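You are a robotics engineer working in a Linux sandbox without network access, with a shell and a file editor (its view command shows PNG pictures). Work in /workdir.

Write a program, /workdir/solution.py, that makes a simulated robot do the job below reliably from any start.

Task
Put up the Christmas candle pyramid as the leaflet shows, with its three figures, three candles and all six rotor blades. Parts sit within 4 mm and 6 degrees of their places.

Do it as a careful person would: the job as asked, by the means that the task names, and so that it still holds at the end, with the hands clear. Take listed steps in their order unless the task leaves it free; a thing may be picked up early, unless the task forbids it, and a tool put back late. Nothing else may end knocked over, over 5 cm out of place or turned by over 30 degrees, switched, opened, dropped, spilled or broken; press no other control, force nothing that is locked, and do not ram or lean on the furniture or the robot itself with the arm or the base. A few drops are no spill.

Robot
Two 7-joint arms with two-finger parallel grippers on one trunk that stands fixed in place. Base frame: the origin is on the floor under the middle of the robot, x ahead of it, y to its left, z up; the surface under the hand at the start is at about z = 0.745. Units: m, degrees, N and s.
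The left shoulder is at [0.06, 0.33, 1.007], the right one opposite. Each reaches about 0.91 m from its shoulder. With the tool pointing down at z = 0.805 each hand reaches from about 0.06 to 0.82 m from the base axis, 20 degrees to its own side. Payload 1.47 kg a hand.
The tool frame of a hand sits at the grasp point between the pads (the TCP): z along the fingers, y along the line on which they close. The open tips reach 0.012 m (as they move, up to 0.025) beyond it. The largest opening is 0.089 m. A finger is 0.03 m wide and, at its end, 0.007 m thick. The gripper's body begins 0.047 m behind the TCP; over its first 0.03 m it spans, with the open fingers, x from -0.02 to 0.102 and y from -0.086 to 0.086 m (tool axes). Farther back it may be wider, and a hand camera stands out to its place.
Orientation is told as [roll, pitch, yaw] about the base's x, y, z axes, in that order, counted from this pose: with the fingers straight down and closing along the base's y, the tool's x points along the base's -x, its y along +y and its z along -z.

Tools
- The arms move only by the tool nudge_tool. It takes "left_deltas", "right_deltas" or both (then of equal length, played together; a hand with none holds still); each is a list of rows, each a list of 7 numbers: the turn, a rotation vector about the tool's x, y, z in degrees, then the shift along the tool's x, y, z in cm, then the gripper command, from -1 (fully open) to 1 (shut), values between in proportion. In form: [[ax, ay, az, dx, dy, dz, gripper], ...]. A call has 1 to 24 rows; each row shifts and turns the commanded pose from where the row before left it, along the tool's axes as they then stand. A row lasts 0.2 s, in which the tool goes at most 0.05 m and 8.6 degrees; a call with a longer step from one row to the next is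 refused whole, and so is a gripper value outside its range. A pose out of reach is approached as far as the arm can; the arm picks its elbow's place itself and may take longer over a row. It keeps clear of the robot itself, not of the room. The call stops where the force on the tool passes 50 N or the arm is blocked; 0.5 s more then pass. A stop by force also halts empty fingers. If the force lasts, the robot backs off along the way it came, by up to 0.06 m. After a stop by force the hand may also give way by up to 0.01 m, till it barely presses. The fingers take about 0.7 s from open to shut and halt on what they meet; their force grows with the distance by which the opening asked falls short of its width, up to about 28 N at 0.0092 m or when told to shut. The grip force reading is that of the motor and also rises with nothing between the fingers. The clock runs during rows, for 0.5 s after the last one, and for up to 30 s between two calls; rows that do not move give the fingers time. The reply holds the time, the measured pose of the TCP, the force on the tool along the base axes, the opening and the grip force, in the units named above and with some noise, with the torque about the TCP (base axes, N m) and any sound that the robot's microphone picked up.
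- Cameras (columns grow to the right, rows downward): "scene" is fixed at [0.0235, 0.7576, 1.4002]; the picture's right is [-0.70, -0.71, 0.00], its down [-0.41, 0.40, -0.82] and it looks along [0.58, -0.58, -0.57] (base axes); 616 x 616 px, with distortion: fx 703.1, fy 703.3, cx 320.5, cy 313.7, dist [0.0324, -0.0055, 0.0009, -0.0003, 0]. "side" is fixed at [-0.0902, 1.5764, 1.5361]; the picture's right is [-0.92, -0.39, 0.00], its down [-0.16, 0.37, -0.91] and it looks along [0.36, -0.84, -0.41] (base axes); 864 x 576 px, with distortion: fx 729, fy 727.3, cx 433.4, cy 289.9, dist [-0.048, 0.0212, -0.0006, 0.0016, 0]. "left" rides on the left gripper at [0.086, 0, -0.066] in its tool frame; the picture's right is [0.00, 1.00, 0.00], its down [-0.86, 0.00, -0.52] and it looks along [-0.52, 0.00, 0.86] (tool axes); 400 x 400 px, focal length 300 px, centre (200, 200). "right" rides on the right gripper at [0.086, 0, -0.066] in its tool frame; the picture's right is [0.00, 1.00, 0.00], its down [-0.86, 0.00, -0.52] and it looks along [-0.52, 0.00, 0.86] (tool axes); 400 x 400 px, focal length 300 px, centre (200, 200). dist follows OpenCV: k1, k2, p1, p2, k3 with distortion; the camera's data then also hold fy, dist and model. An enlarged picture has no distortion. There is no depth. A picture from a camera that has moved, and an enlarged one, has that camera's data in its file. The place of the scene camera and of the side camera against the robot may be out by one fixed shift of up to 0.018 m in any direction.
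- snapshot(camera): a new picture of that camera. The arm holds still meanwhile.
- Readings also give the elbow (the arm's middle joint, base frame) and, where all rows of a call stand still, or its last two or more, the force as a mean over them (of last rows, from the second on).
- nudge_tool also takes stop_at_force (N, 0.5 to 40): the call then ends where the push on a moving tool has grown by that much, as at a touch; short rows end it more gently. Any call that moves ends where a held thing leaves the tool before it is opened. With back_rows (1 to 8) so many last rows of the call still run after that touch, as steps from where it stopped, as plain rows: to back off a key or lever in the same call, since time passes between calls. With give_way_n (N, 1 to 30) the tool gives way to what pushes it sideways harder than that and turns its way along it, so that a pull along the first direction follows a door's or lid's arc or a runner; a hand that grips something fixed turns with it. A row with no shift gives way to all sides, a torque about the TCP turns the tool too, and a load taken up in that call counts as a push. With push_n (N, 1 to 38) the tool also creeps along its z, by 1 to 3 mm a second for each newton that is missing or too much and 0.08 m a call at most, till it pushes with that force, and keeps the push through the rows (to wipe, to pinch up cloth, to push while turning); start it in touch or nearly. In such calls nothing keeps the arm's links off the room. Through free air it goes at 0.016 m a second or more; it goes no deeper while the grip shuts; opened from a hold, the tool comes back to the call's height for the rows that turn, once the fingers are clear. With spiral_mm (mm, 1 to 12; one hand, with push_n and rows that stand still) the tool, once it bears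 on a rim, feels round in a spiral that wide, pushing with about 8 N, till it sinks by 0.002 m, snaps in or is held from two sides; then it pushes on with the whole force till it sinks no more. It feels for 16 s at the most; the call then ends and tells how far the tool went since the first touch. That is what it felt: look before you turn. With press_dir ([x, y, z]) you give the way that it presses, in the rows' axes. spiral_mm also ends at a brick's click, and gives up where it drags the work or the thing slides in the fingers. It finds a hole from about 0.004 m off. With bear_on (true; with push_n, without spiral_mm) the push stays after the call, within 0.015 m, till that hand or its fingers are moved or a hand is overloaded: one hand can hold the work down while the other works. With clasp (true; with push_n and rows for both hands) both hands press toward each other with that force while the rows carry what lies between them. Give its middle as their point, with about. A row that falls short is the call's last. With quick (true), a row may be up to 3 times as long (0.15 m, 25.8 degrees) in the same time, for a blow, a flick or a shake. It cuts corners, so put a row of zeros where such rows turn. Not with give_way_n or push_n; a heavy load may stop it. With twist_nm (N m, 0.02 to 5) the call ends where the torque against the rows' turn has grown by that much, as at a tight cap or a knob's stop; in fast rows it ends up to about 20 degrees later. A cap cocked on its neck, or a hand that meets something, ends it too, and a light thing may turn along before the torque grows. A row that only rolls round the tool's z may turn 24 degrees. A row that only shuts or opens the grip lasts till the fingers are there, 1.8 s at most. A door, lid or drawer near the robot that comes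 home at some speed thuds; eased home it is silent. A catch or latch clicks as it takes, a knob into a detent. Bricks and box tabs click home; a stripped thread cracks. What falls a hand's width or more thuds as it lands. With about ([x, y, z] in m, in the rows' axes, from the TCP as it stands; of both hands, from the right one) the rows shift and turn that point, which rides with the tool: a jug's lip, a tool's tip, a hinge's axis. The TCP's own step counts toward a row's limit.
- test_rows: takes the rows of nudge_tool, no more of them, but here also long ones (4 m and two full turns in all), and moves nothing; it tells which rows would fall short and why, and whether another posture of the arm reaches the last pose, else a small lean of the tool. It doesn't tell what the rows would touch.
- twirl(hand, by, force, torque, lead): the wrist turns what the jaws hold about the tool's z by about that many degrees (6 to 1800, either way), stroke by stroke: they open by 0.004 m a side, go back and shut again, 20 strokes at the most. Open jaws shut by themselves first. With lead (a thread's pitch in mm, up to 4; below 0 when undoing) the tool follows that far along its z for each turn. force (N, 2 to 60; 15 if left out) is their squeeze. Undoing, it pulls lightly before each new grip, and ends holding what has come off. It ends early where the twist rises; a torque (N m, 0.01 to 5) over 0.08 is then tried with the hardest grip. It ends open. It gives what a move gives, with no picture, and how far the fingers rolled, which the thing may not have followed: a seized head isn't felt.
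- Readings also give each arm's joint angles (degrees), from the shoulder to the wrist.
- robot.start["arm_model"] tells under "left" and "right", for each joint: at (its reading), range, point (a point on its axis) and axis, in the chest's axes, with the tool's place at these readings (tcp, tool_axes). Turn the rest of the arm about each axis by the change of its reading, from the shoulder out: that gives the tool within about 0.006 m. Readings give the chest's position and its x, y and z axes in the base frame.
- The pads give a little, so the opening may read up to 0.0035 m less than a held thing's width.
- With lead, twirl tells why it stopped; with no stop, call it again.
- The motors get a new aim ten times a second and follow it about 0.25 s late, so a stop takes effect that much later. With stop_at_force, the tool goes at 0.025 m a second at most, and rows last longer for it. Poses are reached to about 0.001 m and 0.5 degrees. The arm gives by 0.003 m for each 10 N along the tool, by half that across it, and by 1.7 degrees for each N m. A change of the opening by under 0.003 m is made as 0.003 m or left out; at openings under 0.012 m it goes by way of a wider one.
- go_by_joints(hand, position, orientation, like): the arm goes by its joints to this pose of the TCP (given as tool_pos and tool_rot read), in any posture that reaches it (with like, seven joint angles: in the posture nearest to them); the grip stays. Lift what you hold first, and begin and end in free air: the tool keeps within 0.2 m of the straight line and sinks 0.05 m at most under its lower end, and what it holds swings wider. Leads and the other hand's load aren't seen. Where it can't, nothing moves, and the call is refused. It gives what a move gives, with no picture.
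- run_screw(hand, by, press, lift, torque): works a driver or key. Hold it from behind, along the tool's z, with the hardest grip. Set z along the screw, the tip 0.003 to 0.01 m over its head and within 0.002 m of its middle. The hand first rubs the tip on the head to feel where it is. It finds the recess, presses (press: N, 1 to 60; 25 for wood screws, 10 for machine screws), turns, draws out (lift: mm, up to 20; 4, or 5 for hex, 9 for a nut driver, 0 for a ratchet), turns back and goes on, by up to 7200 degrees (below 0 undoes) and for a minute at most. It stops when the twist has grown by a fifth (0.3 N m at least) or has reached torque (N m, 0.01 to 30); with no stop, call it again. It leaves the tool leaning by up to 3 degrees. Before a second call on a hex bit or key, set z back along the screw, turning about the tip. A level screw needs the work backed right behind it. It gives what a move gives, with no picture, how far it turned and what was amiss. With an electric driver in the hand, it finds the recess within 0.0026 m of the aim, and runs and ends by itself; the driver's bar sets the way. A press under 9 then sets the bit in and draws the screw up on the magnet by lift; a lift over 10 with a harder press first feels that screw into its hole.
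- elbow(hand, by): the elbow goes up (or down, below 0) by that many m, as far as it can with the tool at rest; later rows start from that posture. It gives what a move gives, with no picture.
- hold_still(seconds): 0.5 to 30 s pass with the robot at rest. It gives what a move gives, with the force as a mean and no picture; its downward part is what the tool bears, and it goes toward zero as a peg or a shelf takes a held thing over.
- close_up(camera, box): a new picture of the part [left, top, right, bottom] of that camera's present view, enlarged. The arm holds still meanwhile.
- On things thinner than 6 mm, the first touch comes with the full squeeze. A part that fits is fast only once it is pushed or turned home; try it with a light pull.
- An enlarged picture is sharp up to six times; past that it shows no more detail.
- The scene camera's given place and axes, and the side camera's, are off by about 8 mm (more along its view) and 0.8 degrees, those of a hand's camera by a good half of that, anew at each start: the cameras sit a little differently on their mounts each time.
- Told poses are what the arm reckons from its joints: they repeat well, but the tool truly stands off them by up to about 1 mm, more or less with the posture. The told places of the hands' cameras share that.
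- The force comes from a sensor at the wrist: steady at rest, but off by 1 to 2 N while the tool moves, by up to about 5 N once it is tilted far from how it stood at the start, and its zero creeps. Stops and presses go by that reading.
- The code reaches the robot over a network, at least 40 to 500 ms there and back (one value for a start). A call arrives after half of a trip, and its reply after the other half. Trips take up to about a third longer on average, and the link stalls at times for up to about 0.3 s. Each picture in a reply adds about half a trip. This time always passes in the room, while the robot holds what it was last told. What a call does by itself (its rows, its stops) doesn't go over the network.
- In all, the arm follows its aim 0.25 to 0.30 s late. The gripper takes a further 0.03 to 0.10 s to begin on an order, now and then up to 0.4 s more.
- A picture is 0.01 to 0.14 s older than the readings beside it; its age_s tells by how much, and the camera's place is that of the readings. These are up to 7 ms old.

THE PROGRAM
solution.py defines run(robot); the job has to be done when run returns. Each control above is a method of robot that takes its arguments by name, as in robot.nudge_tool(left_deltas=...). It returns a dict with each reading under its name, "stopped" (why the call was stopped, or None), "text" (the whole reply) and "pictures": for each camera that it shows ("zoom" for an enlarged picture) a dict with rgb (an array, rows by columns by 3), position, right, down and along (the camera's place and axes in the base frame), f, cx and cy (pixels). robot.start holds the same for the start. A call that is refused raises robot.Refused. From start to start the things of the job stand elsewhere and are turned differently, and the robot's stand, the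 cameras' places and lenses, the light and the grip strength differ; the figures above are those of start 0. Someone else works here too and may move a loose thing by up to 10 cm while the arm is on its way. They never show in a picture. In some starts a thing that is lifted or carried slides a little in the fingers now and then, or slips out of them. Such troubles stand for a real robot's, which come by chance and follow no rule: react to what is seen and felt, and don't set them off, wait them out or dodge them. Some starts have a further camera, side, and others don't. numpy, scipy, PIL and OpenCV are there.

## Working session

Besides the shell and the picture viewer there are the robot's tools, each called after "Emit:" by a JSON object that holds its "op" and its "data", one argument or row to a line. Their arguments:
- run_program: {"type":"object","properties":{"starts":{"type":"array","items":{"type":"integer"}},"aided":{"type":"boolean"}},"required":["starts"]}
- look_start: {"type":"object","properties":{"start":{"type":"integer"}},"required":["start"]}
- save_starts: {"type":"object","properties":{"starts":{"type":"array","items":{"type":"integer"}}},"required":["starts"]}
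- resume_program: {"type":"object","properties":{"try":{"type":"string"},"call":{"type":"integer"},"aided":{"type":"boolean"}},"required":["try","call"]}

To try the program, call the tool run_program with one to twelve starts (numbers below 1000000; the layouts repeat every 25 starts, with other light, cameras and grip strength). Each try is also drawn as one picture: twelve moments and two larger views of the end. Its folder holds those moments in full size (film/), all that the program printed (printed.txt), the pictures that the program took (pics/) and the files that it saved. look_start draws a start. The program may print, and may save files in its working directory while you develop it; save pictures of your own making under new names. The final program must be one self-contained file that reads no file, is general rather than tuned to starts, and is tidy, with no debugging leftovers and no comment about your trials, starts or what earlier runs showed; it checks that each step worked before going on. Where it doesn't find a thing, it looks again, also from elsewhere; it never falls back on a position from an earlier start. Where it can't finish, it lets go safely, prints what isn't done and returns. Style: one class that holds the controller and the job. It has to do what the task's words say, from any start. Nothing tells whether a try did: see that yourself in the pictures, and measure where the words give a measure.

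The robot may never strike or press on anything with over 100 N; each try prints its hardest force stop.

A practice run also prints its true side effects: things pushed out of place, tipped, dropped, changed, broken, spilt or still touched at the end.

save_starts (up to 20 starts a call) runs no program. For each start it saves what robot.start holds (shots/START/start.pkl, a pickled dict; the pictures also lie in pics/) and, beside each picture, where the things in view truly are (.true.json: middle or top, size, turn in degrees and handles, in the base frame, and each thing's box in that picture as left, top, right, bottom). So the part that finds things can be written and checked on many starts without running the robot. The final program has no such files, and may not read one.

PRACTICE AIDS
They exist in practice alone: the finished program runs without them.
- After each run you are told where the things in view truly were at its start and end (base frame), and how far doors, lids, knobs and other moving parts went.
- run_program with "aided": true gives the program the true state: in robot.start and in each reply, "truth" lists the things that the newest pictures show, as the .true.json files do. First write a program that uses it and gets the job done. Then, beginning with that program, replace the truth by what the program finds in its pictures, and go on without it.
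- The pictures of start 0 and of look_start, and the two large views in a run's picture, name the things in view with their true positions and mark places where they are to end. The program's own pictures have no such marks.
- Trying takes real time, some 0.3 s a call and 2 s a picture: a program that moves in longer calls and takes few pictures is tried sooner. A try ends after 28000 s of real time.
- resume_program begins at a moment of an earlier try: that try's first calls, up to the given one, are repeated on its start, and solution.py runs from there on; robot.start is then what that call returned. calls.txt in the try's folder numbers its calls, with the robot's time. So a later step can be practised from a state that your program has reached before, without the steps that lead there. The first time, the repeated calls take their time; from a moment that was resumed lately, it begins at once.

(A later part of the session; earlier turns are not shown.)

```bash
cd /workdir && cat src/e_job.py | sed -n 1,420p
```

```text
# ---------------------------------------------------------------- the controller and the job

class Setback(Exception):
    """A step failed in a way that a fresh look and another try may mend."""


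class PyramidBuilder:
    def __init__(self, robot):
        self.robot = robot
        self.state = robot.start
        self.arms = {hand: arm_chain(robot.start, hand) for hand in HANDS}
        self.aim = {hand: self.tool(hand) for hand in HANDS}
        self.opening = dict.fromkeys(HANDS, WIDEST)
        self.held = dict.fromkeys(HANDS)
        self.parked = dict.fromkeys(HANDS, False)
        self.mount_error = dict.fromkeys(HANDS, np.eye(4))
        self.wood = {}
        self.things = []
        self.clues = []
        self.busy_with = None
        self.vain_searches = 0
        self.finished = False
        self.luck = np.random.default_rng(0)
        scene = robot.start["pictures"]["scene"]
        eye, sight = np.array(scene["position"]), np.array(scene["along"])
        self.bench = turn("z", heading(eye + sight * (TABLE - eye[2]) / sight[2])) @ shift(0.65, 0, TABLE)

    # ------------------------------------------------------------ readings

    def tool(self, hand):
        pose = shift(*self.state[hand + "_tool_pos"])
        pose[:3, :3] = Rotation.from_euler("xyz", self.state[hand + "_tool_rot"], degrees=True).as_matrix()
        return pose @ TOOL_DOWN

    def joints(self, hand):
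        return np.radians(self.state[hand + "_joint angles"])

    def gap(self, hand):
        return self.state[hand + "_finger_gap"]

    def force(self, hand):
        return np.array(self.state[hand + "_ft_force"])

    def load_pose(self, hand):
        return self.tool(hand) @ self.held[hand].in_hand

    # ------------------------------------------------------------ what is where

    def all_of(self, *kinds):
        return [thing for thing in self.things if thing.kind in kinds]

    def obstacles(self, *but):
        return [thing for thing in self.things if all(thing is not other for other in (*self.held.values(), *but))]

    def surroundings(self, *but):
        return [(thing.shape, thing.pose) for thing in self.obstacles(*but)]

    def floor(self, spots):
        """The height of the table, or of a tray's floor, at each of the spots."""
        probes = dots(np.c_[spots[:, :2], np.full(len(spots), TABLE + 3 * MM)])[:, None]
        return TABLE + 6 * MM * (clearance(probes, self.all_of("frame tray", "blade tray"), table=False) < 0)

    def children(self, parent):
        return [thing for thing in self.things if thing.parent is parent]

    def family(self, thing):
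        return [thing] + [member for child in self.children(thing) for member in self.family(child)]

    def relocate(self, thing, pose):
        """Notes a thing's new pose; what is mounted on it goes along."""
        change = pose @ inverse(thing.pose)
        for member in self.family(thing):
            member.pose = change @ member.pose

    def lose(self, thing):
        """Drops a thing from the stock, keeping its last place as a clue for the search."""
        self.clues.append(apply(thing.pose, thing.shape.middle))
        family = self.family(thing)
        self.things = [other for other in self.things if all(other is not member for member in family)]

    def missing(self):
        return [kind for kind, count in KIT.items() if len(self.all_of(kind)) < count]

    def to_do(self, kind):
        return KIT[kind] - sum(thing.parent is not None for thing in self.all_of(kind))

    def due(self):
        """The kinds of the first step of the leaflet that is not done."""
        return next((kinds for kinds in ORDER if any(map(self.to_do, kinds))), ())

    def free_seats(self, kind):
        """What takes a part of this kind, and the open places on it."""
        holder = self.all_of(SEATS[kind].holder)[0]
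        taken = [child.seat for child in self.children(holder)]
        return holder, [seat for seat in SEATS[kind].places if not any(np.allclose(seat, other) for other in taken)]

    def note_if_seated(self, thing):
        """Counts a thing as done if it sits in an open place."""
        if thing.kind in SEATS and self.all_of(SEATS[thing.kind].holder):
            holder, seats = self.free_seats(thing.kind)
            for seat in seats if holder.parent or holder.kind == "plinth" else ():
                off = inverse(holder.pose @ seat) @ thing.pose
                askew = np.degrees(norm(twist(off, spins(thing.kind))).min()) if thing.kind in KEYED else tilt(off)
                if norm(off[:3, 3]) < 3 * MM and askew < (9 if thing.kind in ("hub", "blade") else 5):
                    thing.parent, thing.seat = holder, seat
                    if thing.kind not in ("hub", "blade"):
                        thing.pose = holder.pose @ seat @ turn("z", heading(off[:2, 0]))
        return thing.parent is not None

    # ------------------------------------------------------------ moving

    def nudge(self, hand, rows, **options):
        grip = float(np.clip(1 - 2 * self.opening[hand] / WIDEST, -1, 1))
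        self.state = self.robot.nudge_tool(**{hand + "_deltas": [[*map(float, row), grip] for row in rows]}, **options)

    def check_load(self, hand):
        load = self.held[hand]
        if load and self.gap(hand) < 0.5 * load.width:
            load.pose, self.held[hand] = self.load_pose(hand), None
            self.lose(load)
            raise Setback(f"the {load.kind} slipped out of the fingers")

    def set_jaws(self, hand, opening):
        self.opening[hand] = opening
        self.nudge(hand, np.zeros((1, 6)))

    def glide(self, hand, goal, step=10 * MM, touch=None):
        """Moves the tool along a straight line; False if something stopped it."""
        start, self.parked[hand] = self.aim[hand], False
        way, spin = (inverse(start) @ goal)[:3, 3], twist(start, goal)
        count = int(max(norm(way) / step, np.degrees(norm(spin)) / 4)) + 1
        rows = [np.r_[np.degrees(spin), 100 * Rotation.from_rotvec(-spin * i / count).apply(way)] / count
                for i in range(count)]
        for first in range(0, count, 24):
            self.nudge(hand, rows[first:first + 24], **({"stop_at_force": touch} if touch else {}))
            if self.state["stopped"]:
                break
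        share = (inverse(start) @ self.tool(hand))[:3, 3] @ way / max(way @ way, 1e-9) if self.state["stopped"] else 1
        self.aim[hand] = start @ screw(np.r_[way * share, spin * np.clip(share, 0, 1)])
        if norm((self.aim[hand] - self.tool(hand))[:3, 3]) > 4 * MM:
            self.aim[hand] = self.tool(hand)
        self.check_load(hand)
        return not self.state["stopped"]

    def slide(self, hand, way, step=10 * MM, touch=None):
        return self.glide(hand, shift(*way) @ self.aim[hand], step, touch)

    def swing(self, hand, joints):
        """Goes to a near posture; along short lines where the robot declines to go by its joints."""
        poses, self.parked[hand] = forward(self.arms[hand], np.linspace(self.joints(hand), joints, 5)[1:])[0], False
        angles = Rotation.from_matrix((poses[-1] @ TOOL_DOWN)[:3, :3]).as_euler("xyz", degrees=True)
        try:
            self.state = self.robot.go_by_joints(hand=hand, position=poses[-1, :3, 3].tolist(),
                                                 orientation=angles.tolist(), like=np.degrees(joints).tolist())
            self.aim[hand] = self.tool(hand) if self.state["stopped"] else poses[-1]
            self.check_load(hand)
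        except self.robot.Refused:
            all(self.glide(hand, pose, 20 * MM) for pose in poses)
        if self.state["stopped"]:
            raise Setback(f"the {hand} arm was stopped on its way")

    def arm_balls(self, hand, joints):
        """Balls round an arm, its fingers and what it holds, for rows of joint angles."""
        balls, load = whole_hand(self.gap(hand)), self.held[hand]
        if load:
            balls = np.vstack([balls, dots(apply(load.in_hand, thinned(load.shape.skin, 5 * MM)))])
        return np.hstack([carried(forward(self.arms[hand], joints)[0], balls), link_balls(self.arms[hand], joints)])

    def room(self, hand, joints):
        """How far the arm stays from everything else, for rows of joint angles."""
        other = HANDS[hand == "left"]
        mine = self.arm_balls(hand, joints)
        theirs = self.arm_balls(other, self.joints(other)[None])[0]
        big, theirs = mine[:, mine[0, :, 3] > 15 * MM], theirs[theirs[:, 3] > 15 * MM]
        apart = norm(big[:, :, None, :3] - theirs[:, :3]) - big[:, :, None, 3] - theirs[:, 3]
        return np.minimum(clearance(mine, self.obstacles()), apart.min((1, 2)) - 0.04)

    def is_free(self, hand, path, margin):
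        """Whether a run of postures keeps the margin, or gains on it from ends that have less."""
        room, tools = self.room(hand, path), forward(self.arms[hand], path)[0][:, :3, 3]
        return np.all(room >= np.min([np.full(len(path), margin), room[0] - 2 * MM + 0.1 * norm(tools - tools[0]),
                                      room[-1] - 2 * MM + 0.1 * norm(tools - tools[-1])], 0))

    def raised(self, hand, joints, height):
        """A posture like this one with the tool at least that high, drawn in if need be."""
        pose = forward(self.arms[hand], joints[None])[0][0]
        rise = height - pose[2, 3]
        if rise < 5 * MM:
            return joints
        inward = polar(1, heading(self.arms[hand].points[0] - pose[:3, 3]))
        poses = [shift(*(rise * UP + back * inward)) @ pose for back in (0, 0.03, 0.08, -0.05)]
        found, strain = solve(self.arms[hand], np.array(poses), joints)
        return found[np.argmax(np.isfinite(strain))] if np.isfinite(strain).any() else joints

    def route(self, hand, goal, margin):
        """The lowest way by the joints to the goal posture that keeps the margin, as a list of postures, or None."""
        start = self.joints(hand)
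        floor = forward(self.arms[hand], np.array([start, goal]))[0][:, 2, 3].min()
        for rise in (0, 0.03, 0.06, 0.09, 0.13, 0.18, 0.24, 0.32):
            stops = [start, self.raised(hand, start, floor + rise), self.raised(hand, goal, floor + rise), goal]
            stops = [start] + [b for a, b in zip(stops, stops[1:]) if np.abs(b - a).max() > 1e-6]
            path = np.vstack([start] + [np.linspace(a, b, 3 + int(np.abs(b - a).max() / 0.02))
                                        for a, b in zip(stops, stops[1:])])
            if self.is_free(hand, path, margin):
                return stops
        return None

    def travel(self, hand, goal, margin=0.025):
        """Goes to a posture in short hops; False, without moving, if no way is free."""
        stops = self.route(hand, goal, margin)
        if stops is None:
            return False
        for a, b in zip(stops, stops[1:]):
            hops = int(np.max(np.abs(b - a) / np.radians([30, 30, 30, 40, 50, 40, 60]))) + 1
            for joints in np.linspace(a, b, hops + 1)[1:]:
                self.swing(hand, joints)
        return True

    def go_to(self, hand, poses):
        """Goes to the first of the poses to which there is a free way; False if there is none."""
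        joints, strain = solve(self.arms[hand], np.array(poses))
        joints = joints[np.isfinite(strain)]
        free = joints[self.room(hand, joints) > 0.015] if len(joints) else []
        return any(self.travel(hand, goal) for goal in free[:4])

    def reach(self, hand, pose):
        """Goes to a pose: straight if it is near and the line is free, else by the joints; False if no way is free."""
        tool = self.tool(hand)
        step = np.r_[(inverse(tool) @ pose)[:3, 3], twist(tool, pose)]
        if norm(step[:3]) < 0.15 and norm(step[3:]) < 0.55:
            line = [tool @ screw(step * share) for share in np.linspace(0, 1, 5 + int(norm(step[:3]) / (6 * MM)))]
            path, strain = solve(self.arms[hand], np.array(line), self.joints(hand))
            if np.isfinite(strain).all() and self.is_free(hand, path, 6 * MM):
                if not self.glide(hand, pose, 15 * MM):
                    raise Setback(f"the {hand} arm was stopped on its way")
                return True
        joints, strain = solve(self.arms[hand], pose)
        return np.isfinite(strain[0]) and any(self.travel(hand, joints[0], margin) for margin in (0.025, 0.013, 0.007))

    def move(self, hand, pose):
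        if not self.reach(hand, pose):
            raise Setback(f"the {hand} arm found no free way")

    def park(self, hand):
        shoulder = self.arms[hand].points[0]
        outward = np.sign(shoulder[1])
        self.parked[hand] = self.parked[hand] or self.go_to(hand, [
            shift(*(shoulder + polar(0.38, outward * side) + 0.1 * UP)) @ leaning(outward * side, 15)
            for side in (25, 40, 10)])

    def clear_for(self, hand):
        self.park(HANDS[hand == "left"])

    # ------------------------------------------------------------ looking

    def camera(self, hand, tool):
        return Record(pose=tool @ inverse(self.mount_error[hand]) @ CAMERA, f=300, centre=200)

    def picture(self, hand, points=None, margin=12):
        """A view from a hand's camera, enlarged on the given points if there are any."""
        tool = self.tool(hand)
        if points is None:
            shot = self.robot.snapshot(camera=hand)["pictures"][hand]
        else:
            pixels = np.clip(project(self.camera(hand, tool), points), 0, 400)
            size = int(np.clip(np.ptp(pixels, axis=0).max() + 2 * margin, 68, 400))
            left, top = np.clip((pixels.min(0) + pixels.max(0) - size) / 2, 0, 400 - size).astype(int).tolist()
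            shot = self.robot.close_up(camera=hand, box=[left, top, left + size, top + size])["pictures"]["zoom"]
        told = shift(*shot["position"])
        told[:3, :3] = Rotation.from_matrix(np.transpose([shot["right"], shot["down"], shot["along"]])).as_matrix()
        view = make_view(np.asarray(shot["rgb"]), tool @ inverse(self.mount_error[hand]) @ inverse(tool) @ told,
                         shot["f"], np.array([shot["cx"], shot["cy"]]) - 0.5, tool, self.gap(hand))
        view.side = hand
        if self.held[hand]:
            view.load = [(self.held[hand].shape, self.load_pose(hand))]
        return view

    def calibrate(self, hand):
        """Finds how the camera really sits on its mount, from pictures of the hand's own fingers."""
        self.mount_error[hand], sights = np.eye(4), []
        for opening in (WIDEST, 0.03):
            self.set_jaws(hand, opening)
            self.nudge(hand, np.zeros((2, 6)))
            for pose in finger_poses(self.gap(hand)):
                corners = MM * np.array(list(product((-19, 19), (-40, 3), (-2, 14))))
                view = self.picture(hand, apply(self.tool(hand) @ pose, corners))
                view.pose, view.hand = inverse(view.tool) @ view.pose, []
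                sights.append((view, FINGER, pose))
        return mount_error(sights)

    def viewpoints(self, hand, target, distance, slant, side):
        """Tool poses from which the camera shows the target clear of the fingers, the handiest first."""
        natural = heading(target - self.arms[hand].points[0])
        sight = apply(CAMERA, distance * unit(np.array([0, -0.2, 1])))
        return [shift(*target) @ leaning(natural + side + more_side, 32 + slant + more_slant) @ shift(*-sight)
                for more_slant, more_side in sorted(product((0, -10, 10, -20, 20, -30), (0, 25, -25, 50, -50)),
                                                    key=lambda change: 2 * abs(change[0]) + abs(change[1]))]

    def survey(self, shots):
        """Wide views, each of a (target, distance, slant, side), taken by the hand that is handiest."""
        first, second = sorted(HANDS, key=self.parked.get)
        turns = [(hand, np.inf) for hand in HANDS if self.held[hand]] or [(first, 0.1), (second, np.inf), (first, np.inf)]
        views, left_over = [], dict(enumerate(shots))
        for hand, across in turns:
            mine = [i for i, shot in left_over.items() if -shot[0][1] * np.sign(self.arms[hand].points[0, 1]) < across]
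            if mine and not self.held[hand]:
                self.clear_for(hand)
                self.set_jaws(hand, 0.006)
            while mine:
                nearest = mine.pop(np.argmin([norm(shots[i][0] - self.tool(hand)[:3, 3]) for i in mine]))
                if self.go_to(hand, self.viewpoints(hand, *shots[nearest])):
                    views.append(self.picture(hand))
                    del left_over[nearest]
        return views

    def prepare(self, views, *but):
        """Readies views for a search, with the known things taken out of them."""
        for view in views:
            if view.side not in self.wood:
                self.wood[view.side] = table_tint([other for other in views if other.side == view.side])
            study(view, self.wood[view.side])
            for thing in self.obstacles(*but):
                explain(view, thing)
        return views

    def enter(self, thing, views):
        """Adds a find to the stock, unless it is one too many or clashes with a known thing."""
        if thing.kind in self.missing() and overlap(thing.shape, thing.pose, self.obstacles()) < 0.45:
            self.things.append(thing)
            self.note_if_seated(thing)
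            for view in views:
                explain(view, thing)

    def confirm(self, guess):
        """The thing as two close views show it, or None if it is not there."""
        middle = apply(guess.pose, guess.shape.middle)
        views = self.prepare(self.survey([(middle, 0.16 + guess.shape.radius, 20, side) for side in (35, -35)]))
        if not views:
            return None
        found = [appraise(guess.kind, guess.pose, views, self.obstacles()),
                 *detect(guess.kind, views, middle, 0.04, self.obstacles(), 1, self.luck)]
        best = max(found, key=lambda thing: thing.merit)
        return best if best.merit > 0.85 * SURE[guess.kind] else None

    def recognise(self, kinds, views, centre, reach):
        """Adds the missing things of these kinds that the views show; doubtful ones get a closer look."""
        for doubts, kind in product((0, 0, 3), kinds):
            count = KIT[kind] - len(self.all_of(kind))
            for guess in detect(kind, views, centre, reach, self.obstacles(), count, self.luck) if count and views else ():
                if guess.merit > SURE[kind]:
                    self.enter(guess, views)
                elif (doubts and guess.merit > 0.3 * SURE[kind] and kind in self.missing()
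                      and overlap(guess.shape, guess.pose, self.obstacles()) < 0.45):
                    doubts -= 1
                    for thing in filter(None, [self.confirm(guess)]):
                        self.enter(thing, views)

    def take_stock(self):
        """Looks over the whole bench for whatever is not accounted for."""
        jitter = self.luck.uniform(-0.06, 0.06, 2) * bool(self.things)
        spots = [apply(self.bench, np.r_[jitter + spot, 0])
                 for spot in product((-0.15, 0.12), (-0.44, -0.25, -0.06, 0.13, 0.32))]
        views = self.prepare(self.survey([(spot, 0.42, 0, 0) for spot in spots]))
        self.recognise(FIXTURES, views, self.bench[:3, 3], 0.65)
        shots = [(apply(holder.pose, np.array([0.08, 0, 0.04])), 0.3, 30, side)
                 for holder in self.all_of("frame tray") for side in (30, -30)]
        shots += [(apply(holder.pose, np.array([x, y, 0.02])), 0.3, 20, side) for holder in self.all_of("blade tray")
                  for x, y, side in ((-0.13, 0.1, -50), (-0.13, -0.1, 50), (0.1, 0, 0))]
        views += self.prepare(self.survey(shots))
        for thing in in_racks(self.missing(), views, self.obstacles()):
            self.enter(thing, views)
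        self.recognise(KIT, views, self.bench[:3, 3], 0.65)

    def search(self):
        """Looks for what is missing: round the last clue if there is one, else everywhere."""
        if self.clues:
            spot = np.r_[self.clues.pop()[:2], TABLE + 0.01]
            views = self.prepare(self.survey([(spot, 0.36, 15, side) for side in (45, 0, -45)]))
            for thing in in_racks(self.missing(), views, self.obstacles()):
                self.enter(thing, views)
            self.recognise(KIT, views, spot, 0.25)
        else:
            self.take_stock()
            self.vain_searches += bool(self.missing())
        if not self.missing():
            self.clues, self.vain_searches = [], 0

    def find_plinth(self):
        """Looks where the plinth stands now; what is on it has gone along."""
        plinth = self.all_of("plinth")[0]
        family, middle = self.family(plinth), plinth.pose[:3, 3]
        views = self.prepare(self.survey([(middle, 0.42, 15, side) for side in (35, -35)]), *family)
        found = detect("plinth", views, middle, 0.15, self.obstacles(*family), 1, self.luck) if views else []
        if found and found[0].merit > 0.5 * SURE["plinth"]:
            poses = found[0].pose @ np.array(around(0, 0, 3))
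            self.relocate(plinth, poses[np.argmin(norm(twist(plinth.pose, poses)))])

    def outlook(self, hand, base, points, seen, unlike, pitches=(0,)):
        """A tool pose near base that shows the points well, and from another side than the pose unlike does."""
        middle, across = points.mean(0), unit(base[:3, 1] * [1, 1, 0])
        changes = np.array(list(product((-0.035, 0, 0.035), (-0.045, -0.022, 0, 0.022, 0.045), (0, 0.03), pitches)))
        poses = np.array([shift(*(middle + a * np.cross(across, UP) + b * across + c * UP))
                          @ screw(np.r_[0, 0, 0, np.radians(pitch) * across]) @ shift(*-middle) @ base
                          for a, b, c, pitch in changes])
        joints, strain = solve(self.arms[hand], poses)
        good = np.flatnonzero(np.isfinite(strain))
        good = good[self.room(hand, joints[good]) > 8 * MM] if len(good) else good
        if not len(good):
            raise Setback("there is no place to look from")
        mine = [(FINGER, pose) for pose in finger_poses(self.gap(hand))]
        mine += [(load.shape, load.in_hand) for load in [self.held[hand]] if load]
        others = [other for other in self.surroundings(*seen) if other[0].radius < 0.1]
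        other_sight, worth = unit(self.camera(hand, unlike).pose[:3, 3] - middle), []
        for pose, change in zip(poses[good], changes[good]):
            camera = self.camera(hand, pose)
            sight = unit(camera.pose[:3, 3] - middle)
            shown = np.all(np.abs(project(camera, points) - [200, 175]) < [185, 160], 1)
            shown &= ~hidden(points, camera.pose[:3, 3], others + [(shape, pose @ place) for shape, place in mine])
```

```bash
cd /workdir && cat src/e_job.py | sed -n 420,966p | head -300
```

```text
            shown &= ~hidden(points, camera.pose[:3, 3], others + [(shape, pose @ place) for shape, place in mine])
            worth.append(shown.mean() + min(angle_between(sight, other_sight), 18) / 30 + min(sight[2], 0.7)
                         - 4 * norm(change[:3]) - 0.004 * abs(change[3]))
        return poses[good[np.argmax(worth)]]

    def misfit(self, thing, pose):
        """How far above its seat, or above the table or tray under it, a pose would leave a thing."""
        if thing.parent:
            return pose[2, 3] - thing.seat[2, 3] - thing.parent.pose[2, 3] + self.misfit(thing.parent, thing.parent.pose)
        points = apply(pose, thing.shape.skin)
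        foot = points[np.argmin(points[:, 2])]
        return foot[2] - self.floor(foot[None])[0]

    def locate(self, thing, views, spread, members=(), angles=(0,)):
        """Fits a thing, with these of its parts, to the views; tells the share of its edges that they confirm."""
        sights = [(view, member.shape, inverse(thing.pose) @ member.pose) for member in (thing, *members) for view in views]
        others = self.surroundings(*(self.family(thing) if len(angles) > 1 else [thing]))
        fits = [(*fit(sights, thing.pose @ turn("z", angle), spread, others=others), angle) for angle in angles]
        pose, support, _ = max(fits, key=lambda result: result[1] - abs(result[2]) / 3000)
        # Pictures are least sure of depth: a thing that seems to hover or sink a little is set on what bears it.
        off = self.misfit(thing, pose)
        if 0.8 * MM < abs(off) < 3.2 * MM and not (thing.kind == "blade" and tilt(pose) < 15):
            level = fit(sights, shift(0, 0, np.sign(off) * 0.5 * MM - off) @ pose, (2, 2, 0.02, *spread[3:]), others=others)
            pose, support = level if level[1] > 0.8 * support else (pose, support)
        if support > SEEN:
            self.relocate(thing, pose)
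        return support

    def locate_holder(self, holder, view):
        """Finds what is to take a part in a wide view; the turntable and the hub may have spun."""
        members = [child for child in self.children(holder) if child.kind in (*FIGURES, "blade")]
        for reach in (60, 180) if holder.kind in ("turntable", "hub") else (0,):
            if self.locate(holder, [view], PLAY[holder.kind], members, range(-reach, reach + 1, 20)) > SEEN:
                return True
        return False

    def check_grip(self, view):
        """Refines how the held part sits in the fingers; False if it seems to have slid."""
        load, view.load = self.held[view.side], []
        sights, pivot = [(view, load.shape, np.eye(4))], view.tool @ PADS
        pose, support = fit(sights, view.tool @ load.gripped, (0.5, 0.4, 0.5, 1.5, 1, 1.5), pivot)
        _, elsewhere = fit(sights, view.tool @ load.gripped, (5, 0.5, 5, 2, 12, 2), pivot)
        load.in_hand, view.load = inverse(view.tool) @ pose, [(load.shape, pose)]
        return support > max(SEEN, elsewhere - 0.1)

    def side_views(self, hand, points):
        """A view of points near this hand from the other hand's camera, set right by the fingers in it; or none."""
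        other, tool, target = HANDS[hand == "left"], self.tool(hand), points.mean(0)
        screens = hand_bodies(tool, self.gap(hand))
        small = [item for item in self.surroundings() if item[0].radius < 0.1]
        own_sight = self.camera(hand, tool).pose[:3, 3] - target

        def drawback(pose):
            eye = self.camera(other, pose).pose[:3, 3]
            apart = min(angle_between(eye - target, own_sight), 60)
            return hidden(points, eye, screens + small).mean() + 2 * norm(eye - target) - apart / 35

        self.set_jaws(other, 0.006)
        poses = [pose for distance, side in product((0.3, 0.38), (-35, 35))
                 for pose in self.viewpoints(other, target, distance, 25, side)]
        if not self.go_to(other, sorted(poses, key=drawback)):
            return []
        view = self.picture(other, np.vstack([points, apply(screens[0][1], FINGER_POINTS)]))
        self.park(other)
        view.hand, view.load = view.hand + screens, [(self.held[hand].shape, self.load_pose(hand))]
        error, support = fit([(view, *finger) for finger in screens[:2]], np.eye(4), (2, 2, 2, 0.1, 0.1, 0.1))
        view.pose = inverse(error) @ view.pose
        return [view] if support > 0.7 * SEEN else []

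    def measure_grip(self, views):
        """Finds anew how the held part sits in the fingers, from the hand's own view and any others."""
        load, tool = self.held[views[0].side], views[0].tool
        for view in views:
            view.load = []
        sights, pivot = [(view, load.shape, np.eye(4)) for view in views], tool @ PADS
        guesses = [pivot @ turn("y", angle) @ inverse(PADS) @ load.gripped for angle in (0, -14, 14, -30, 30)]
        pose, _ = max((fit(sights, guess, (5, 0.5, 5, 2, 7, 2), pivot) for guess in guesses), key=lambda result: result[1])
        pose, support = fit(sights, pose, (1.5, 0.5, 1.5, 2, 3, 2), pivot)
        if support > SEEN:
            load.gripped = load.in_hand = inverse(tool) @ pose
        for view in views:
            view.load = [(load.shape, tool @ load.in_hand)]

    # ------------------------------------------------------------ planning

    def hand_costs(self, hand, thing, tools, width, rise):
        """The cost of having the hand at each tool pose, and of its way in and up; infinite where it can't be."""
        obstacles, arm = self.obstacles(thing), self.arms[hand]
        joints, costs = solve(arm, tools)
        gaps = clearance(link_balls(arm, joints), obstacles) - 8 * MM
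        for poses, far in ((tools, False), (tools @ shift(0, 0, -0.02), False), (tools @ BACK_OFF, True),
                           (shift(0, 0, rise / 2) @ tools, False), (shift(0, 0, rise) @ tools, True)):
            live = np.isfinite(costs) & (gaps > MM)
            if live.any():
                gaps[live] = np.minimum(gaps[live], clearance(carried(poses[live], whole_hand(width + 2 * SLACK)),
                                                              obstacles, 12 * MM))
                if far:
                    costs[live] = np.maximum(costs[live], solve(arm, poses[live], joints[live])[1])
        return costs + squeeze(gaps)

    def chart(self, thing, pose, rise):
        """The tool poses for a thing at a pose, by grip and spin, with a first guess of their cost for each hand."""
        grips, obstacles = GRIPS[thing.kind], self.obstacles(thing)
        tools = levelled(thing.kind, pose) @ spins(thing.kind) @ np.array([grip.pose for grip in grips])[:, None]
        sketches = {width: hand_sketch(width + 2 * SLACK) for width in {grip.width for grip in grips}}
        sketches = np.array([sketches[grip.width] for grip in grips])
        gaps = np.where(tools[..., 2, 2] < -0.2, 1.0, 0.0)
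        for part in np.split(sketches, [12], 1):
            live = np.nonzero(gaps > MM)
            gaps[live] = np.minimum(gaps[live], clearance(carried(tools[live], part[live[0]]), obstacles, 12 * MM))
        costs, live = np.array([squeeze(gaps)] * 2), gaps > MM
        if live.any():
            _, some, index = np.unique(np.round(tools[live][:, :3, :2].reshape(-1, 6), 2), True, True, axis=0)
            for hand, mine in zip(HANDS, costs):
                mine[live] += solve(self.arms[hand], tools[live][some])[1][index.ravel()] + 0.15 * self.parked[hand]
        # After failures, chance leads to other ways of doing it.
        whims = 0.5 * min(thing.failures, 3) * (self.luck.random((2, 1, len(tools[0]))) + self.luck.random((len(grips), 1)))
        return Record(pose=pose, rise=rise, tools=tools, costs=costs + whims + 0.15, whims=whims,
                      checked=np.zeros((2, len(grips)), bool))

    def seat_costs(self, kind):
        """The holder, its open places and their cost: far ones go first, and the rotor stays in balance."""
        holder, seats = self.free_seats(kind)
        places = np.array([(holder.pose @ seat)[:3, 3] for seat in seats])
        if kind == "blade":
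            weight = sum(child.seat[:3, 0] for child in self.children(holder))
            return holder, seats, np.array([0.6 * norm(weight + seat[:3, 0]) for seat in seats])
        return holder, seats, (kind in FIGURES) * 15 * (norm(places[:, :2]).max() - norm(places[:, :2]))

    def stopovers(self, thing, attitude):
        """Free places between and on the trays where a thing can be laid down in this attitude."""
        trays, others = self.all_of("frame tray", "blade tray"), self.obstacles(thing)
        first, second = (apply(holder.pose, np.linspace([-0.1, 0, 0], [0.1, 0, 0], 9)) for holder in trays)
        spots = np.vstack([first + share * (second - first) for share in np.linspace(-0.15, 1.15, 33)])
        spots[:, 2] = self.floor(spots)
        disc = np.array([polar((thing.shape.radius + 5 * MM) * np.sqrt(i / 150), 137.5 * i) for i in range(151)])
        spots = spots[clearance(np.array([dots(spot + disc + 3 * MM * UP) for spot in spots]), others, table=False) > 2 * MM]
        room = clearance(dots(spots + 0.05 * UP)[:, None], self.obstacles(thing, *trays), 0.15, table=False)
        chosen = []
        for spot in spots[np.argsort(-room)]:
            if len(chosen) < 4 and all(norm(spot - other) > 0.1 for other in chosen):
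                chosen.append(spot)
        resting = shift(*-attitude[:3, :3] @ thing.shape.middle - attitude[:3, 3]) @ attitude
        resting[2, 3] -= lowest(thing.shape, resting) + TABLE
        return [shift(*spot) @ turn("z", angle) @ resting for spot, angle in product(chosen, range(0, 360, 45))]

    def examine(self, thing, chart, side, grip):
        """Replaces the first guess of a chart's costs, for one hand and one grip, by the real ones."""
        hand, live = HANDS[side], np.isfinite(chart.costs[side, grip])
        costs = self.hand_costs(hand, thing, chart.tools[grip, live], GRIPS[thing.kind][grip].width, chart.rise)
        chart.costs[side, grip, live] = costs + chart.whims[side, grip, live] + 0.15 * self.parked[hand]
        chart.checked[side, grip] = True

    def cheapest_way(self, thing, start, stops=(), limit=np.inf):
        """The best grip from the start to an open seat, or to a stop from which another grip gets there; or None."""
        holder, seats, extras = self.seat_costs(thing.kind)
        ends = [self.chart(thing, holder.pose @ seat, SEATS[thing.kind].free + 0.02) for seat in seats]
        grips, charts, first_stop = GRIPS[thing.kind], [start, *ends, *stops], len(ends) + 1
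        own = np.array([grip.cost for grip in grips])
        exact = np.where([grip.exact for grip in grips], own, np.inf)
        best = np.array([chart.costs.min(-1) for chart in charts])
        for _ in range(500):
            finishes = best[1:first_stop] + extras[:, None, None] + exact
            onward = best[first_stop:] + finishes.min(0)
            totals = best[0] + np.vstack([best[:1] + np.inf, finishes,
                                          best[first_stop:] + own + onward.min((1, 2), keepdims=True) + 1.5])
            if totals.min() >= limit:
                break
            target, side, grip = np.unravel_index(np.argmin(totals), totals.shape)
            needs = [(0, side, grip), (target, side, grip)]
            if target >= first_stop:
                second = np.unravel_index(np.argmin(onward[target - first_stop]), best[0].shape)
                needs += [(target, *second), (1 + np.argmin(finishes[:, second[0], second[1]]), *second)]
            unchecked = next((need for need in needs if not charts[need[0]].checked[need[1:]]), None)
            if unchecked is None:
                tool = start.tools[grip, np.argmin(start.costs[side, grip])]
                return Record(cost=totals.min(), hand=HANDS[side], thing=thing, width=grips[grip].width,
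                              grip=inverse(thing.pose) @ tool, stop=charts[target].pose if target >= first_stop else None)
            self.examine(thing, charts[unchecked[0]], *unchecked[1:])
            best[unchecked] = charts[unchecked[0]].costs[unchecked[1:]].min()
        return None

    def plan(self, thing):
        """How to take a thing so that it gets to its place, by way of a stop-over if need be; or None."""
        start = self.chart(thing, thing.pose, LIFT)
        plan = self.cheapest_way(thing, start)
        if (not plan or plan.cost > 7 + 5 * thing.moves) and np.isfinite(start.costs).any():
            poses = self.stopovers(thing, LYING.get(thing.kind, np.eye(4)))
            plan = self.cheapest_way(thing, start, [self.chart(thing, pose, LIFT) for pose in poses]) or plan
        return plan

    def best_spin(self, hub, blade):
        """The turn of the rotor that brings an open slot best within reach for a blade."""
        rest, start = hub.pose, self.chart(blade, blade.pose, LIFT)
        best, least = 0, np.inf
        for angle in sorted(range(-150, 181, 30), key=abs):
            effort = 1.2 * bool(angle) + abs(angle) / 100
            self.relocate(hub, spun(rest[:3, 3], angle) @ rest)
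            plan = least > effort + 2 and self.cheapest_way(blade, start, limit=least - effort)
            if plan:
                best, least = angle, plan.cost + effort
        self.relocate(hub, rest)
        return best

    def plan_spin(self, hub, angle):
        """How to take the hub by its knob so that the hand can turn it by this angle; or None."""
        rest, change, grips = hub.pose, spun(hub.pose[:3, 3], angle), GRIPS["hub"]
        chart, plans = self.chart(hub, rest, 0), []
        for hand, guesses in zip(HANDS, chart.costs + np.array([grip.cost for grip in grips])[:, None]):
            order = np.argsort(guesses, None)[:min(300, np.isfinite(guesses).sum())]
            if not len(order):
                continue
            tools, arm = chart.tools.reshape(-1, 4, 4)[order], self.arms[hand]
            costs = guesses.ravel()[order] + self.hand_costs(hand, hub, tools, grips[0].width, 0)
            costs += solve(arm, change @ tools, solve(arm, tools)[0])[1]
            self.relocate(hub, change @ rest)
            costs += self.hand_costs(hand, hub, change @ tools, grips[0].width, 0)
            self.relocate(hub, rest)
            plans += [Record(cost=cost, hand=hand, thing=hub, width=grips[0].width, grip=inverse(rest) @ tool)
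                      for cost, tool in zip(costs, tools) if np.isfinite(cost)]
        return min(plans, key=lambda plan: plan.cost, default=None)

    def best_hold(self, hand, poses, extras, rise):
        """The tool pose for the handiest of these poses of the held part, or None."""
        load, tool = self.held[hand], self.tool(hand)
        tools = np.array([pose @ spins(load.kind) @ inverse(load.in_hand) for pose in poses])
        costs = self.hand_costs(hand, load, tools.reshape(-1, 4, 4), load.width, rise).reshape(len(poses), -1)
        costs += np.array(extras)[:, None] + 0.1 * np.array([norm(twist(tool, row)) for row in tools])
        best = np.unravel_index(np.argmin(costs), costs.shape)
        return tools[best] if np.isfinite(costs[best]) else None

    def is_covered(self, thing):
        """Whether another loose thing lies on it."""
        points = apply(thing.pose, thinned(thing.shape.skin, 3 * MM))
        loose = [other for other in self.obstacles(thing) if other.kind in SEATS and not other.parent]
        return clearance(dots(np.vstack([points + rise * MM * UP for rise in (5, 12, 20)])), loose, table=False) < -0.5 * MM

    # ------------------------------------------------------------ taking and placing

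    def inspect(self, plan):
        """Finds a thing's exact pose from two views on the way to the planned grip; False if it is not there."""
        hand, thing, before = plan.hand, plan.thing, plan.thing.pose
        base, points = before @ plan.grip @ BACK_OFF, apply(before, thinned(thing.shape.skin, thing.shape.radius / 3))
        self.clear_for(hand)
        self.set_jaws(hand, plan.width + 2 * SLACK)
        self.move(hand, self.outlook(hand, shift(0, 0, 0.03) @ base, points, [thing], base, (0, -20, 20)))
        views = [self.picture(hand)]
        if self.locate(thing, views, (2.5, 2.5, 2, 4, 4, 4)) < SEEN:
            return False
        self.move(hand, self.outlook(hand, base, points, [thing], self.tool(hand)))
        views.append(self.picture(hand, apply(thing.pose, thing.shape.skin)))
        return self.locate(thing, views, (2, 2, 2, 3, 3, 3)) > SEEN and norm((thing.pose - before)[:3, 3]) < 0.03

    def grasp(self, plan):
        """Closes the fingers on a thing as planned."""
        hand, thing = plan.hand, plan.thing
        goal = thing.pose @ plan.grip
        if clearance(carried(goal, whole_hand(plan.width + 2 * SLACK)), self.obstacles(thing)) < -0.5 * MM:
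            raise Setback(f"the {thing.kind} lies otherwise than it seemed")
        self.move(hand, goal @ shift(0, 0, -0.035))
        if self.glide(hand, goal @ shift(0, 0, -0.01), 5 * MM, touch=5):
            self.glide(hand, goal, 2 * MM, touch=4)
        if norm((self.tool(hand) - goal)[:3, 3]) > 2.5 * MM:
            self.glide(hand, goal @ BACK_OFF)
            raise Setback(f"the fingers met something on their way to the {thing.kind}")
        self.set_jaws(hand, 0)
        if not -4.5 * MM < self.gap(hand) - plan.width < 2.5 * MM:
            self.let_go(hand, max(plan.width, self.gap(hand)))
            raise Setback(f"the fingers did not close on the {thing.kind}")

    def let_go(self, hand, width):
        self.set_jaws(hand, width + 2 * SLACK)
        self.glide(hand, self.aim[hand] @ BACK_OFF, 5 * MM, touch=5)

    def spin(self, plan, angle):
        """Turns the rotor by the hub's knob."""
        hand, hub = plan.hand, plan.thing
        if not self.inspect(plan):
            raise Setback("the hub can't be made out")
        self.grasp(plan)
        start, in_hand = self.aim[hand], inverse(self.tool(hand)) @ hub.pose
        for part in np.linspace(0, angle, 1 + abs(angle) // 15)[1:]:
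            if not self.glide(hand, spun(hub.pose[:3, 3], part) @ start, touch=8):
                break
        self.relocate(hub, self.tool(hand) @ in_hand)
        self.let_go(hand, plan.width)

    def take(self, plan):
        """Looks closely at a thing, grips it and lifts it."""
        hand, thing = plan.hand, plan.thing
        if not self.inspect(plan):
            self.lose(thing)
            raise Setback(f"the {thing.kind} is not where it was")
        if self.note_if_seated(thing):
            return
        self.grasp(plan)
        thing.gripped = inverse(self.tool(hand)) @ thing.pose
        thing.gripped[1, 3] -= apply(thing.gripped @ plan.grip, PADS[:3, 3])[1]
        thing.in_hand, thing.width, thing.stop, thing.origin = thing.gripped, plan.width, plan.stop, thing.pose
        thing.tries, self.held[hand] = 0, thing
```

```bash
cd /workdir && cat src/e_job.py | sed -n 720,966p
```

```text
        if not self.slide(hand, LIFT * UP, 3 * MM, touch=15):
            self.release(hand)
            raise Setback(f"the {thing.kind} is caught")

    def release(self, hand):
        load = self.held[hand]
        load.pose, self.held[hand] = self.load_pose(hand), None
        self.let_go(hand, load.width)

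    def resting_places(self, load, attitude):
        """Sets of poses in which to leave a held part, from the best to the last resort."""
        yield [load.origin if load.stop is None else load.stop]
        for rise, way in product((0, 0.012, 0.025), (LYING.get(load.kind, np.eye(4)), attitude)):
            yield [shift(0, 0, rise) @ pose for pose in self.stopovers(load, way)]

    def put_down(self, hand):
        """Sets the held part on its stop-over, or else where it came from or on any free place."""
        load = self.held[hand]
        for poses in filter(None, self.resting_places(load, self.load_pose(hand))):
            choice = self.best_hold(hand, poses, np.zeros(len(poses)), LIFT)
            if choice is not None and self.reach(hand, shift(0, 0, LIFT) @ choice):
                break
        else:
            raise Setback(f"there is no place for the {load.kind}")
        if self.slide(hand, (0.008 - LIFT) * UP, 4 * MM, touch=4):
            self.slide(hand, -0.011 * UP, MM, touch=3)
        self.release(hand)
        load.moves += 1

    def insert(self, hand, goal):
        """Feels the held part into its seat, where goal is its pose; False if it found no way in."""
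        load, axis, across = self.held[hand], goal[:3, 2], self.tool(hand)[:3, 1]
        depth, spacing = SEATS[load.kind].depth, (0.8 if load.kind == "blade" else 2.0) * MM
        # The camera is less sure along its line of sight than across it, so most tries lie that way.
        ways = spacing * np.array([unit(np.cross(across, axis)), unit(across - (across @ axis) * axis)])
        spots = sorted(product(range(-4, 5), range(-2, 3)), key=lambda spot: spot[0] ** 2 + 3 * spot[1] ** 2)

        def offset():
            return (self.load_pose(hand) - goal)[:3, 3]

        rim = depth
        for spot in spots[:5 + 6 * load.tries]:
            self.slide(hand, (rim + 2.5 * MM - offset() @ axis) * axis, 2 * MM, touch=4)
            miss = offset() - (offset() @ axis) * axis - spot @ ways
            if norm(miss) > 0.3 * MM:
                self.slide(hand, -0.85 * miss)
            self.slide(hand, -(offset() @ axis + 5 * MM) * axis, MM, touch=3.5)
            if offset() @ axis < rim - depth / 2:
                self.slide(hand, -(max(offset() @ axis, 0) + 5 * MM) * axis, MM, touch=7)
                return True
            rim = np.clip(offset() @ axis, rim, depth + 2 * MM)
        self.slide(hand, (SEATS[load.kind].free + 0.015 - offset() @ axis) * axis, 3 * MM)
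        return False

    def choose_seat(self, hand):
        """The pose on its holder for the held part; None if the grip allows none."""
        load = self.held[hand]
        holder, seats, extras = self.seat_costs(load.kind)
        tool = self.best_hold(hand, [holder.pose @ seat for seat in seats], extras, SEATS[load.kind].free + 0.02)
        return None if tool is None else inverse(holder.pose) @ tool @ load.in_hand

    def place(self, hand, seat):
        """Brings the held part to its place, looking on the way, sets it in and checks it."""
        load = self.held[hand]
        holder, free = self.all_of(SEATS[load.kind].holder)[0], SEATS[load.kind].free
        pegs = self.all_of("pillar") if load.kind == "yoke" else []

        def hover(height):
            return holder.pose @ seat @ shift(0, 0, free + height) @ inverse(load.in_hand)

        def mouth(radius):
            ring = around(66, 10, 3) if pegs else around(radius, free / MM, 8)
            return (holder.pose @ seat @ np.array(ring))[:, :3, 3]

        def outline():
            return apply(self.load_pose(hand), thinned(load.shape.skin, load.shape.radius / 4))

        self.move(hand, self.outlook(hand, hover(0.035), mouth(8), [holder, *pegs], hover(0.01), (0, -25, 25)))
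        views = [self.picture(hand)]
        if not self.locate_holder(holder, views[0]):
            self.find_plinth()
            raise Setback(f"the {holder.kind} is not where it was")
        grip_view = self.picture(hand, outline(), 30)
        if not self.check_grip(grip_view) or load.tries:
            views += self.side_views(hand, np.vstack([outline(), mouth(12)]))
            self.measure_grip([grip_view, *views[1:]])
        seat = self.choose_seat(hand)
        if seat is None:
            raise Setback(f"the {load.kind} can't be set in with this grip")
        self.move(hand, self.outlook(hand, hover(0.012), mouth(8), [holder, *pegs], self.tool(hand)))
        views.append(self.picture(hand, mouth(30)))
        if self.locate(holder, views, PLAY[holder.kind], pegs) < SEEN:
            raise Setback(f"the {holder.kind} can't be made out")
        self.move(hand, hover(0.007))
        views.append(self.picture(hand, np.vstack([mouth(15), outline()])))
        self.check_grip(views[-1])
        self.locate(holder, views, np.multiply(PLAY[holder.kind], 0.5), pegs)
        self.glide(hand, hover(0.004), 2 * MM, touch=4)
        if not self.insert(hand, holder.pose @ seat):
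            raise Setback(f"the {load.kind} did not go in")
        self.release(hand)
        self.verify(hand, load, holder, seat)

    def verify(self, hand, thing, holder, seat):
        """Checks that a thing has stayed in its place."""
        thing.pose = holder.pose @ seat
        shown = [thing, holder] if thing.kind == "blade" else [thing]
        view = self.picture(hand, np.vstack([apply(part.pose, part.shape.skin) for part in shown]))
        if thing.kind == "blade":
            self.locate(holder, [view], PLAY["hub"])
            thing.pose = holder.pose @ seat
        thing.pose, support = fit([(view, thing.shape, np.eye(4))], thing.pose, (0.5, 0.5, 2.5, 3, 3, 3), thing.pose,
                                  self.surroundings(thing))
        if support < SEEN or not self.note_if_seated(thing):
            self.look_again(thing)

    def look_again(self, thing):
        """Measures a thing anew from two sides."""
        middle = apply(thing.pose, thing.shape.middle)
        views = self.survey([(middle, 0.16 + thing.shape.radius, 20, side) for side in (35, -35)])
        if self.locate(thing, views, (2.5, 2.5, 2.5, 5, 5, 5)) < SEEN:
            self.lose(thing)
            raise Setback(f"the {thing.kind} is not where it should be")
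        self.note_if_seated(thing)

    # ------------------------------------------------------------ the job

    def get_ready(self):
        """Raises the hands and checks their cameras."""
        for hand in HANDS:
            self.slide(hand, max(0, 1.08 - self.tool(hand)[2, 3]) * UP, 0.04)
        for hand, outward in (("right", -1), ("left", 1)):
            self.clear_for(hand)
            results = []
            for side in (10, 25, -5, 40):
                if not results or results[-1][1] < 0.68:
                    self.go_to(hand, [shift(0.58, outward * 0.2, 1.05) @ leaning(-outward * side, 48)])
                    results.append(self.calibrate(hand))
            self.mount_error[hand] = max(results, key=lambda result: result[1])[0]

    def deliver(self, hand):
        """Sets the held part in if it is due and the grip allows it, else puts it down."""
        load = self.busy_with = self.held[hand]
        seat = self.choose_seat(hand) if load.stop is None and load.tries < 4 and load.kind in self.due() else None
        try:
            if seat is None:
                self.put_down(hand)
            else:
                self.place(hand, seat)
        finally:
            load.tries += 1

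    def line_up(self, blade):
        """Turns the rotor if that makes a blade easier to set in; tells whether it did."""
        hub = self.all_of("hub")[0]
        angle = int(np.clip(self.best_spin(hub, blade), -90, 90)) if blade.spins < 4 else 0
        plan = angle and self.plan_spin(hub, angle)
        if plan:
            blade.spins += 1
            self.spin(plan, angle)
        return bool(plan)

    def fetch(self, loose):
        """Takes one of the parts that are due: awkward ones first, while there is a choice of places."""
        loose.sort(key=lambda thing: (self.is_covered(thing), thing.failures // 2, -round(tilt(thing.pose) / 20)))
        for thing in loose:
            self.busy_with = thing
            if thing.kind == "blade" and self.line_up(thing):
                return
            plan = self.plan(thing)
            if plan:
                self.take(plan)
                return
        self.look_again(self.busy_with)
        raise Setback(f"no grip suits the {self.busy_with.kind}")

    def check_rotor(self):
        """Looks over the finished rotor, and closely at any blade that seems amiss."""
        hub = self.all_of("hub")[0]
        views = self.survey([(hub.pose[:3, 3], 0.33, 20, side) for side in (35, -35)])
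        self.locate(hub, views, PLAY["hub"], self.children(hub), range(-20, 21, 20))
        for blade in self.children(hub):
            blade.parent = None
            if self.locate(blade, views, (0.7, 0.7, 2, 3, 3, 2)) < SEEN or not self.note_if_seated(blade):
                self.look_again(blade)
        self.finished = not self.due()

    def advance(self):
        """Takes the next step of the job."""
        holding, self.busy_with = [hand for hand in HANDS if self.held[hand]], None
        loose = [thing for thing in self.all_of(*self.due()) if not thing.parent]
        can_go_on = loose and not self.clues and not set(self.missing()) & set(FIXTURES)
        if holding:
            self.deliver(holding[0])
        elif self.missing() and not (can_go_on and self.vain_searches >= 2):
            self.search()
        elif loose:
            self.fetch(loose)
        else:
            self.check_rotor()

    def recover(self):
        """After a setback: counts it against the thing in hand, and lifts the hands out of tight spots."""
        if self.busy_with:
            self.busy_with.failures += 1
        for hand in HANDS:
            if self.room(hand, self.joints(hand)[None])[0] < 5 * MM:
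                self.slide(hand, 0.02 * UP, 4 * MM, touch=5)

    def build(self):
        setbacks = 0
        while not self.finished and setbacks < 40 and self.vain_searches < 5:
            try:
                self.advance()
            except (Setback, self.robot.Refused) as setback:
                print(f"Setback: {setback}.")
                setbacks += 1
                with suppress(Setback):
                    self.recover()

    def leave(self):
        """Lets go of whatever is still held, and takes the hands clear."""
        for hand in HANDS:
            with suppress(Setback):
                if self.held[hand]:
                    self.put_down(hand)
            with suppress(Setback):
                if self.held[hand]:
                    self.slide(hand, (TABLE - self.tool(hand)[2, 3]) * UP, 4 * MM, touch=3)
                    self.release(hand)
        for hand in HANDS:
            with suppress(Setback):
                self.park(hand)

    def run(self):
        try:
            with suppress(Setback):
                self.get_ready()
            self.build()
        finally:
            self.leave()
            undone = [f"{self.to_do(kind)} x {kind}" for kinds in ORDER for kind in kinds if self.to_do(kind)]
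            print("Not done: " + ", ".join(undone) if undone else "The pyramid is up.")


def run(robot):
    PyramidBuilder(robot).run()
```

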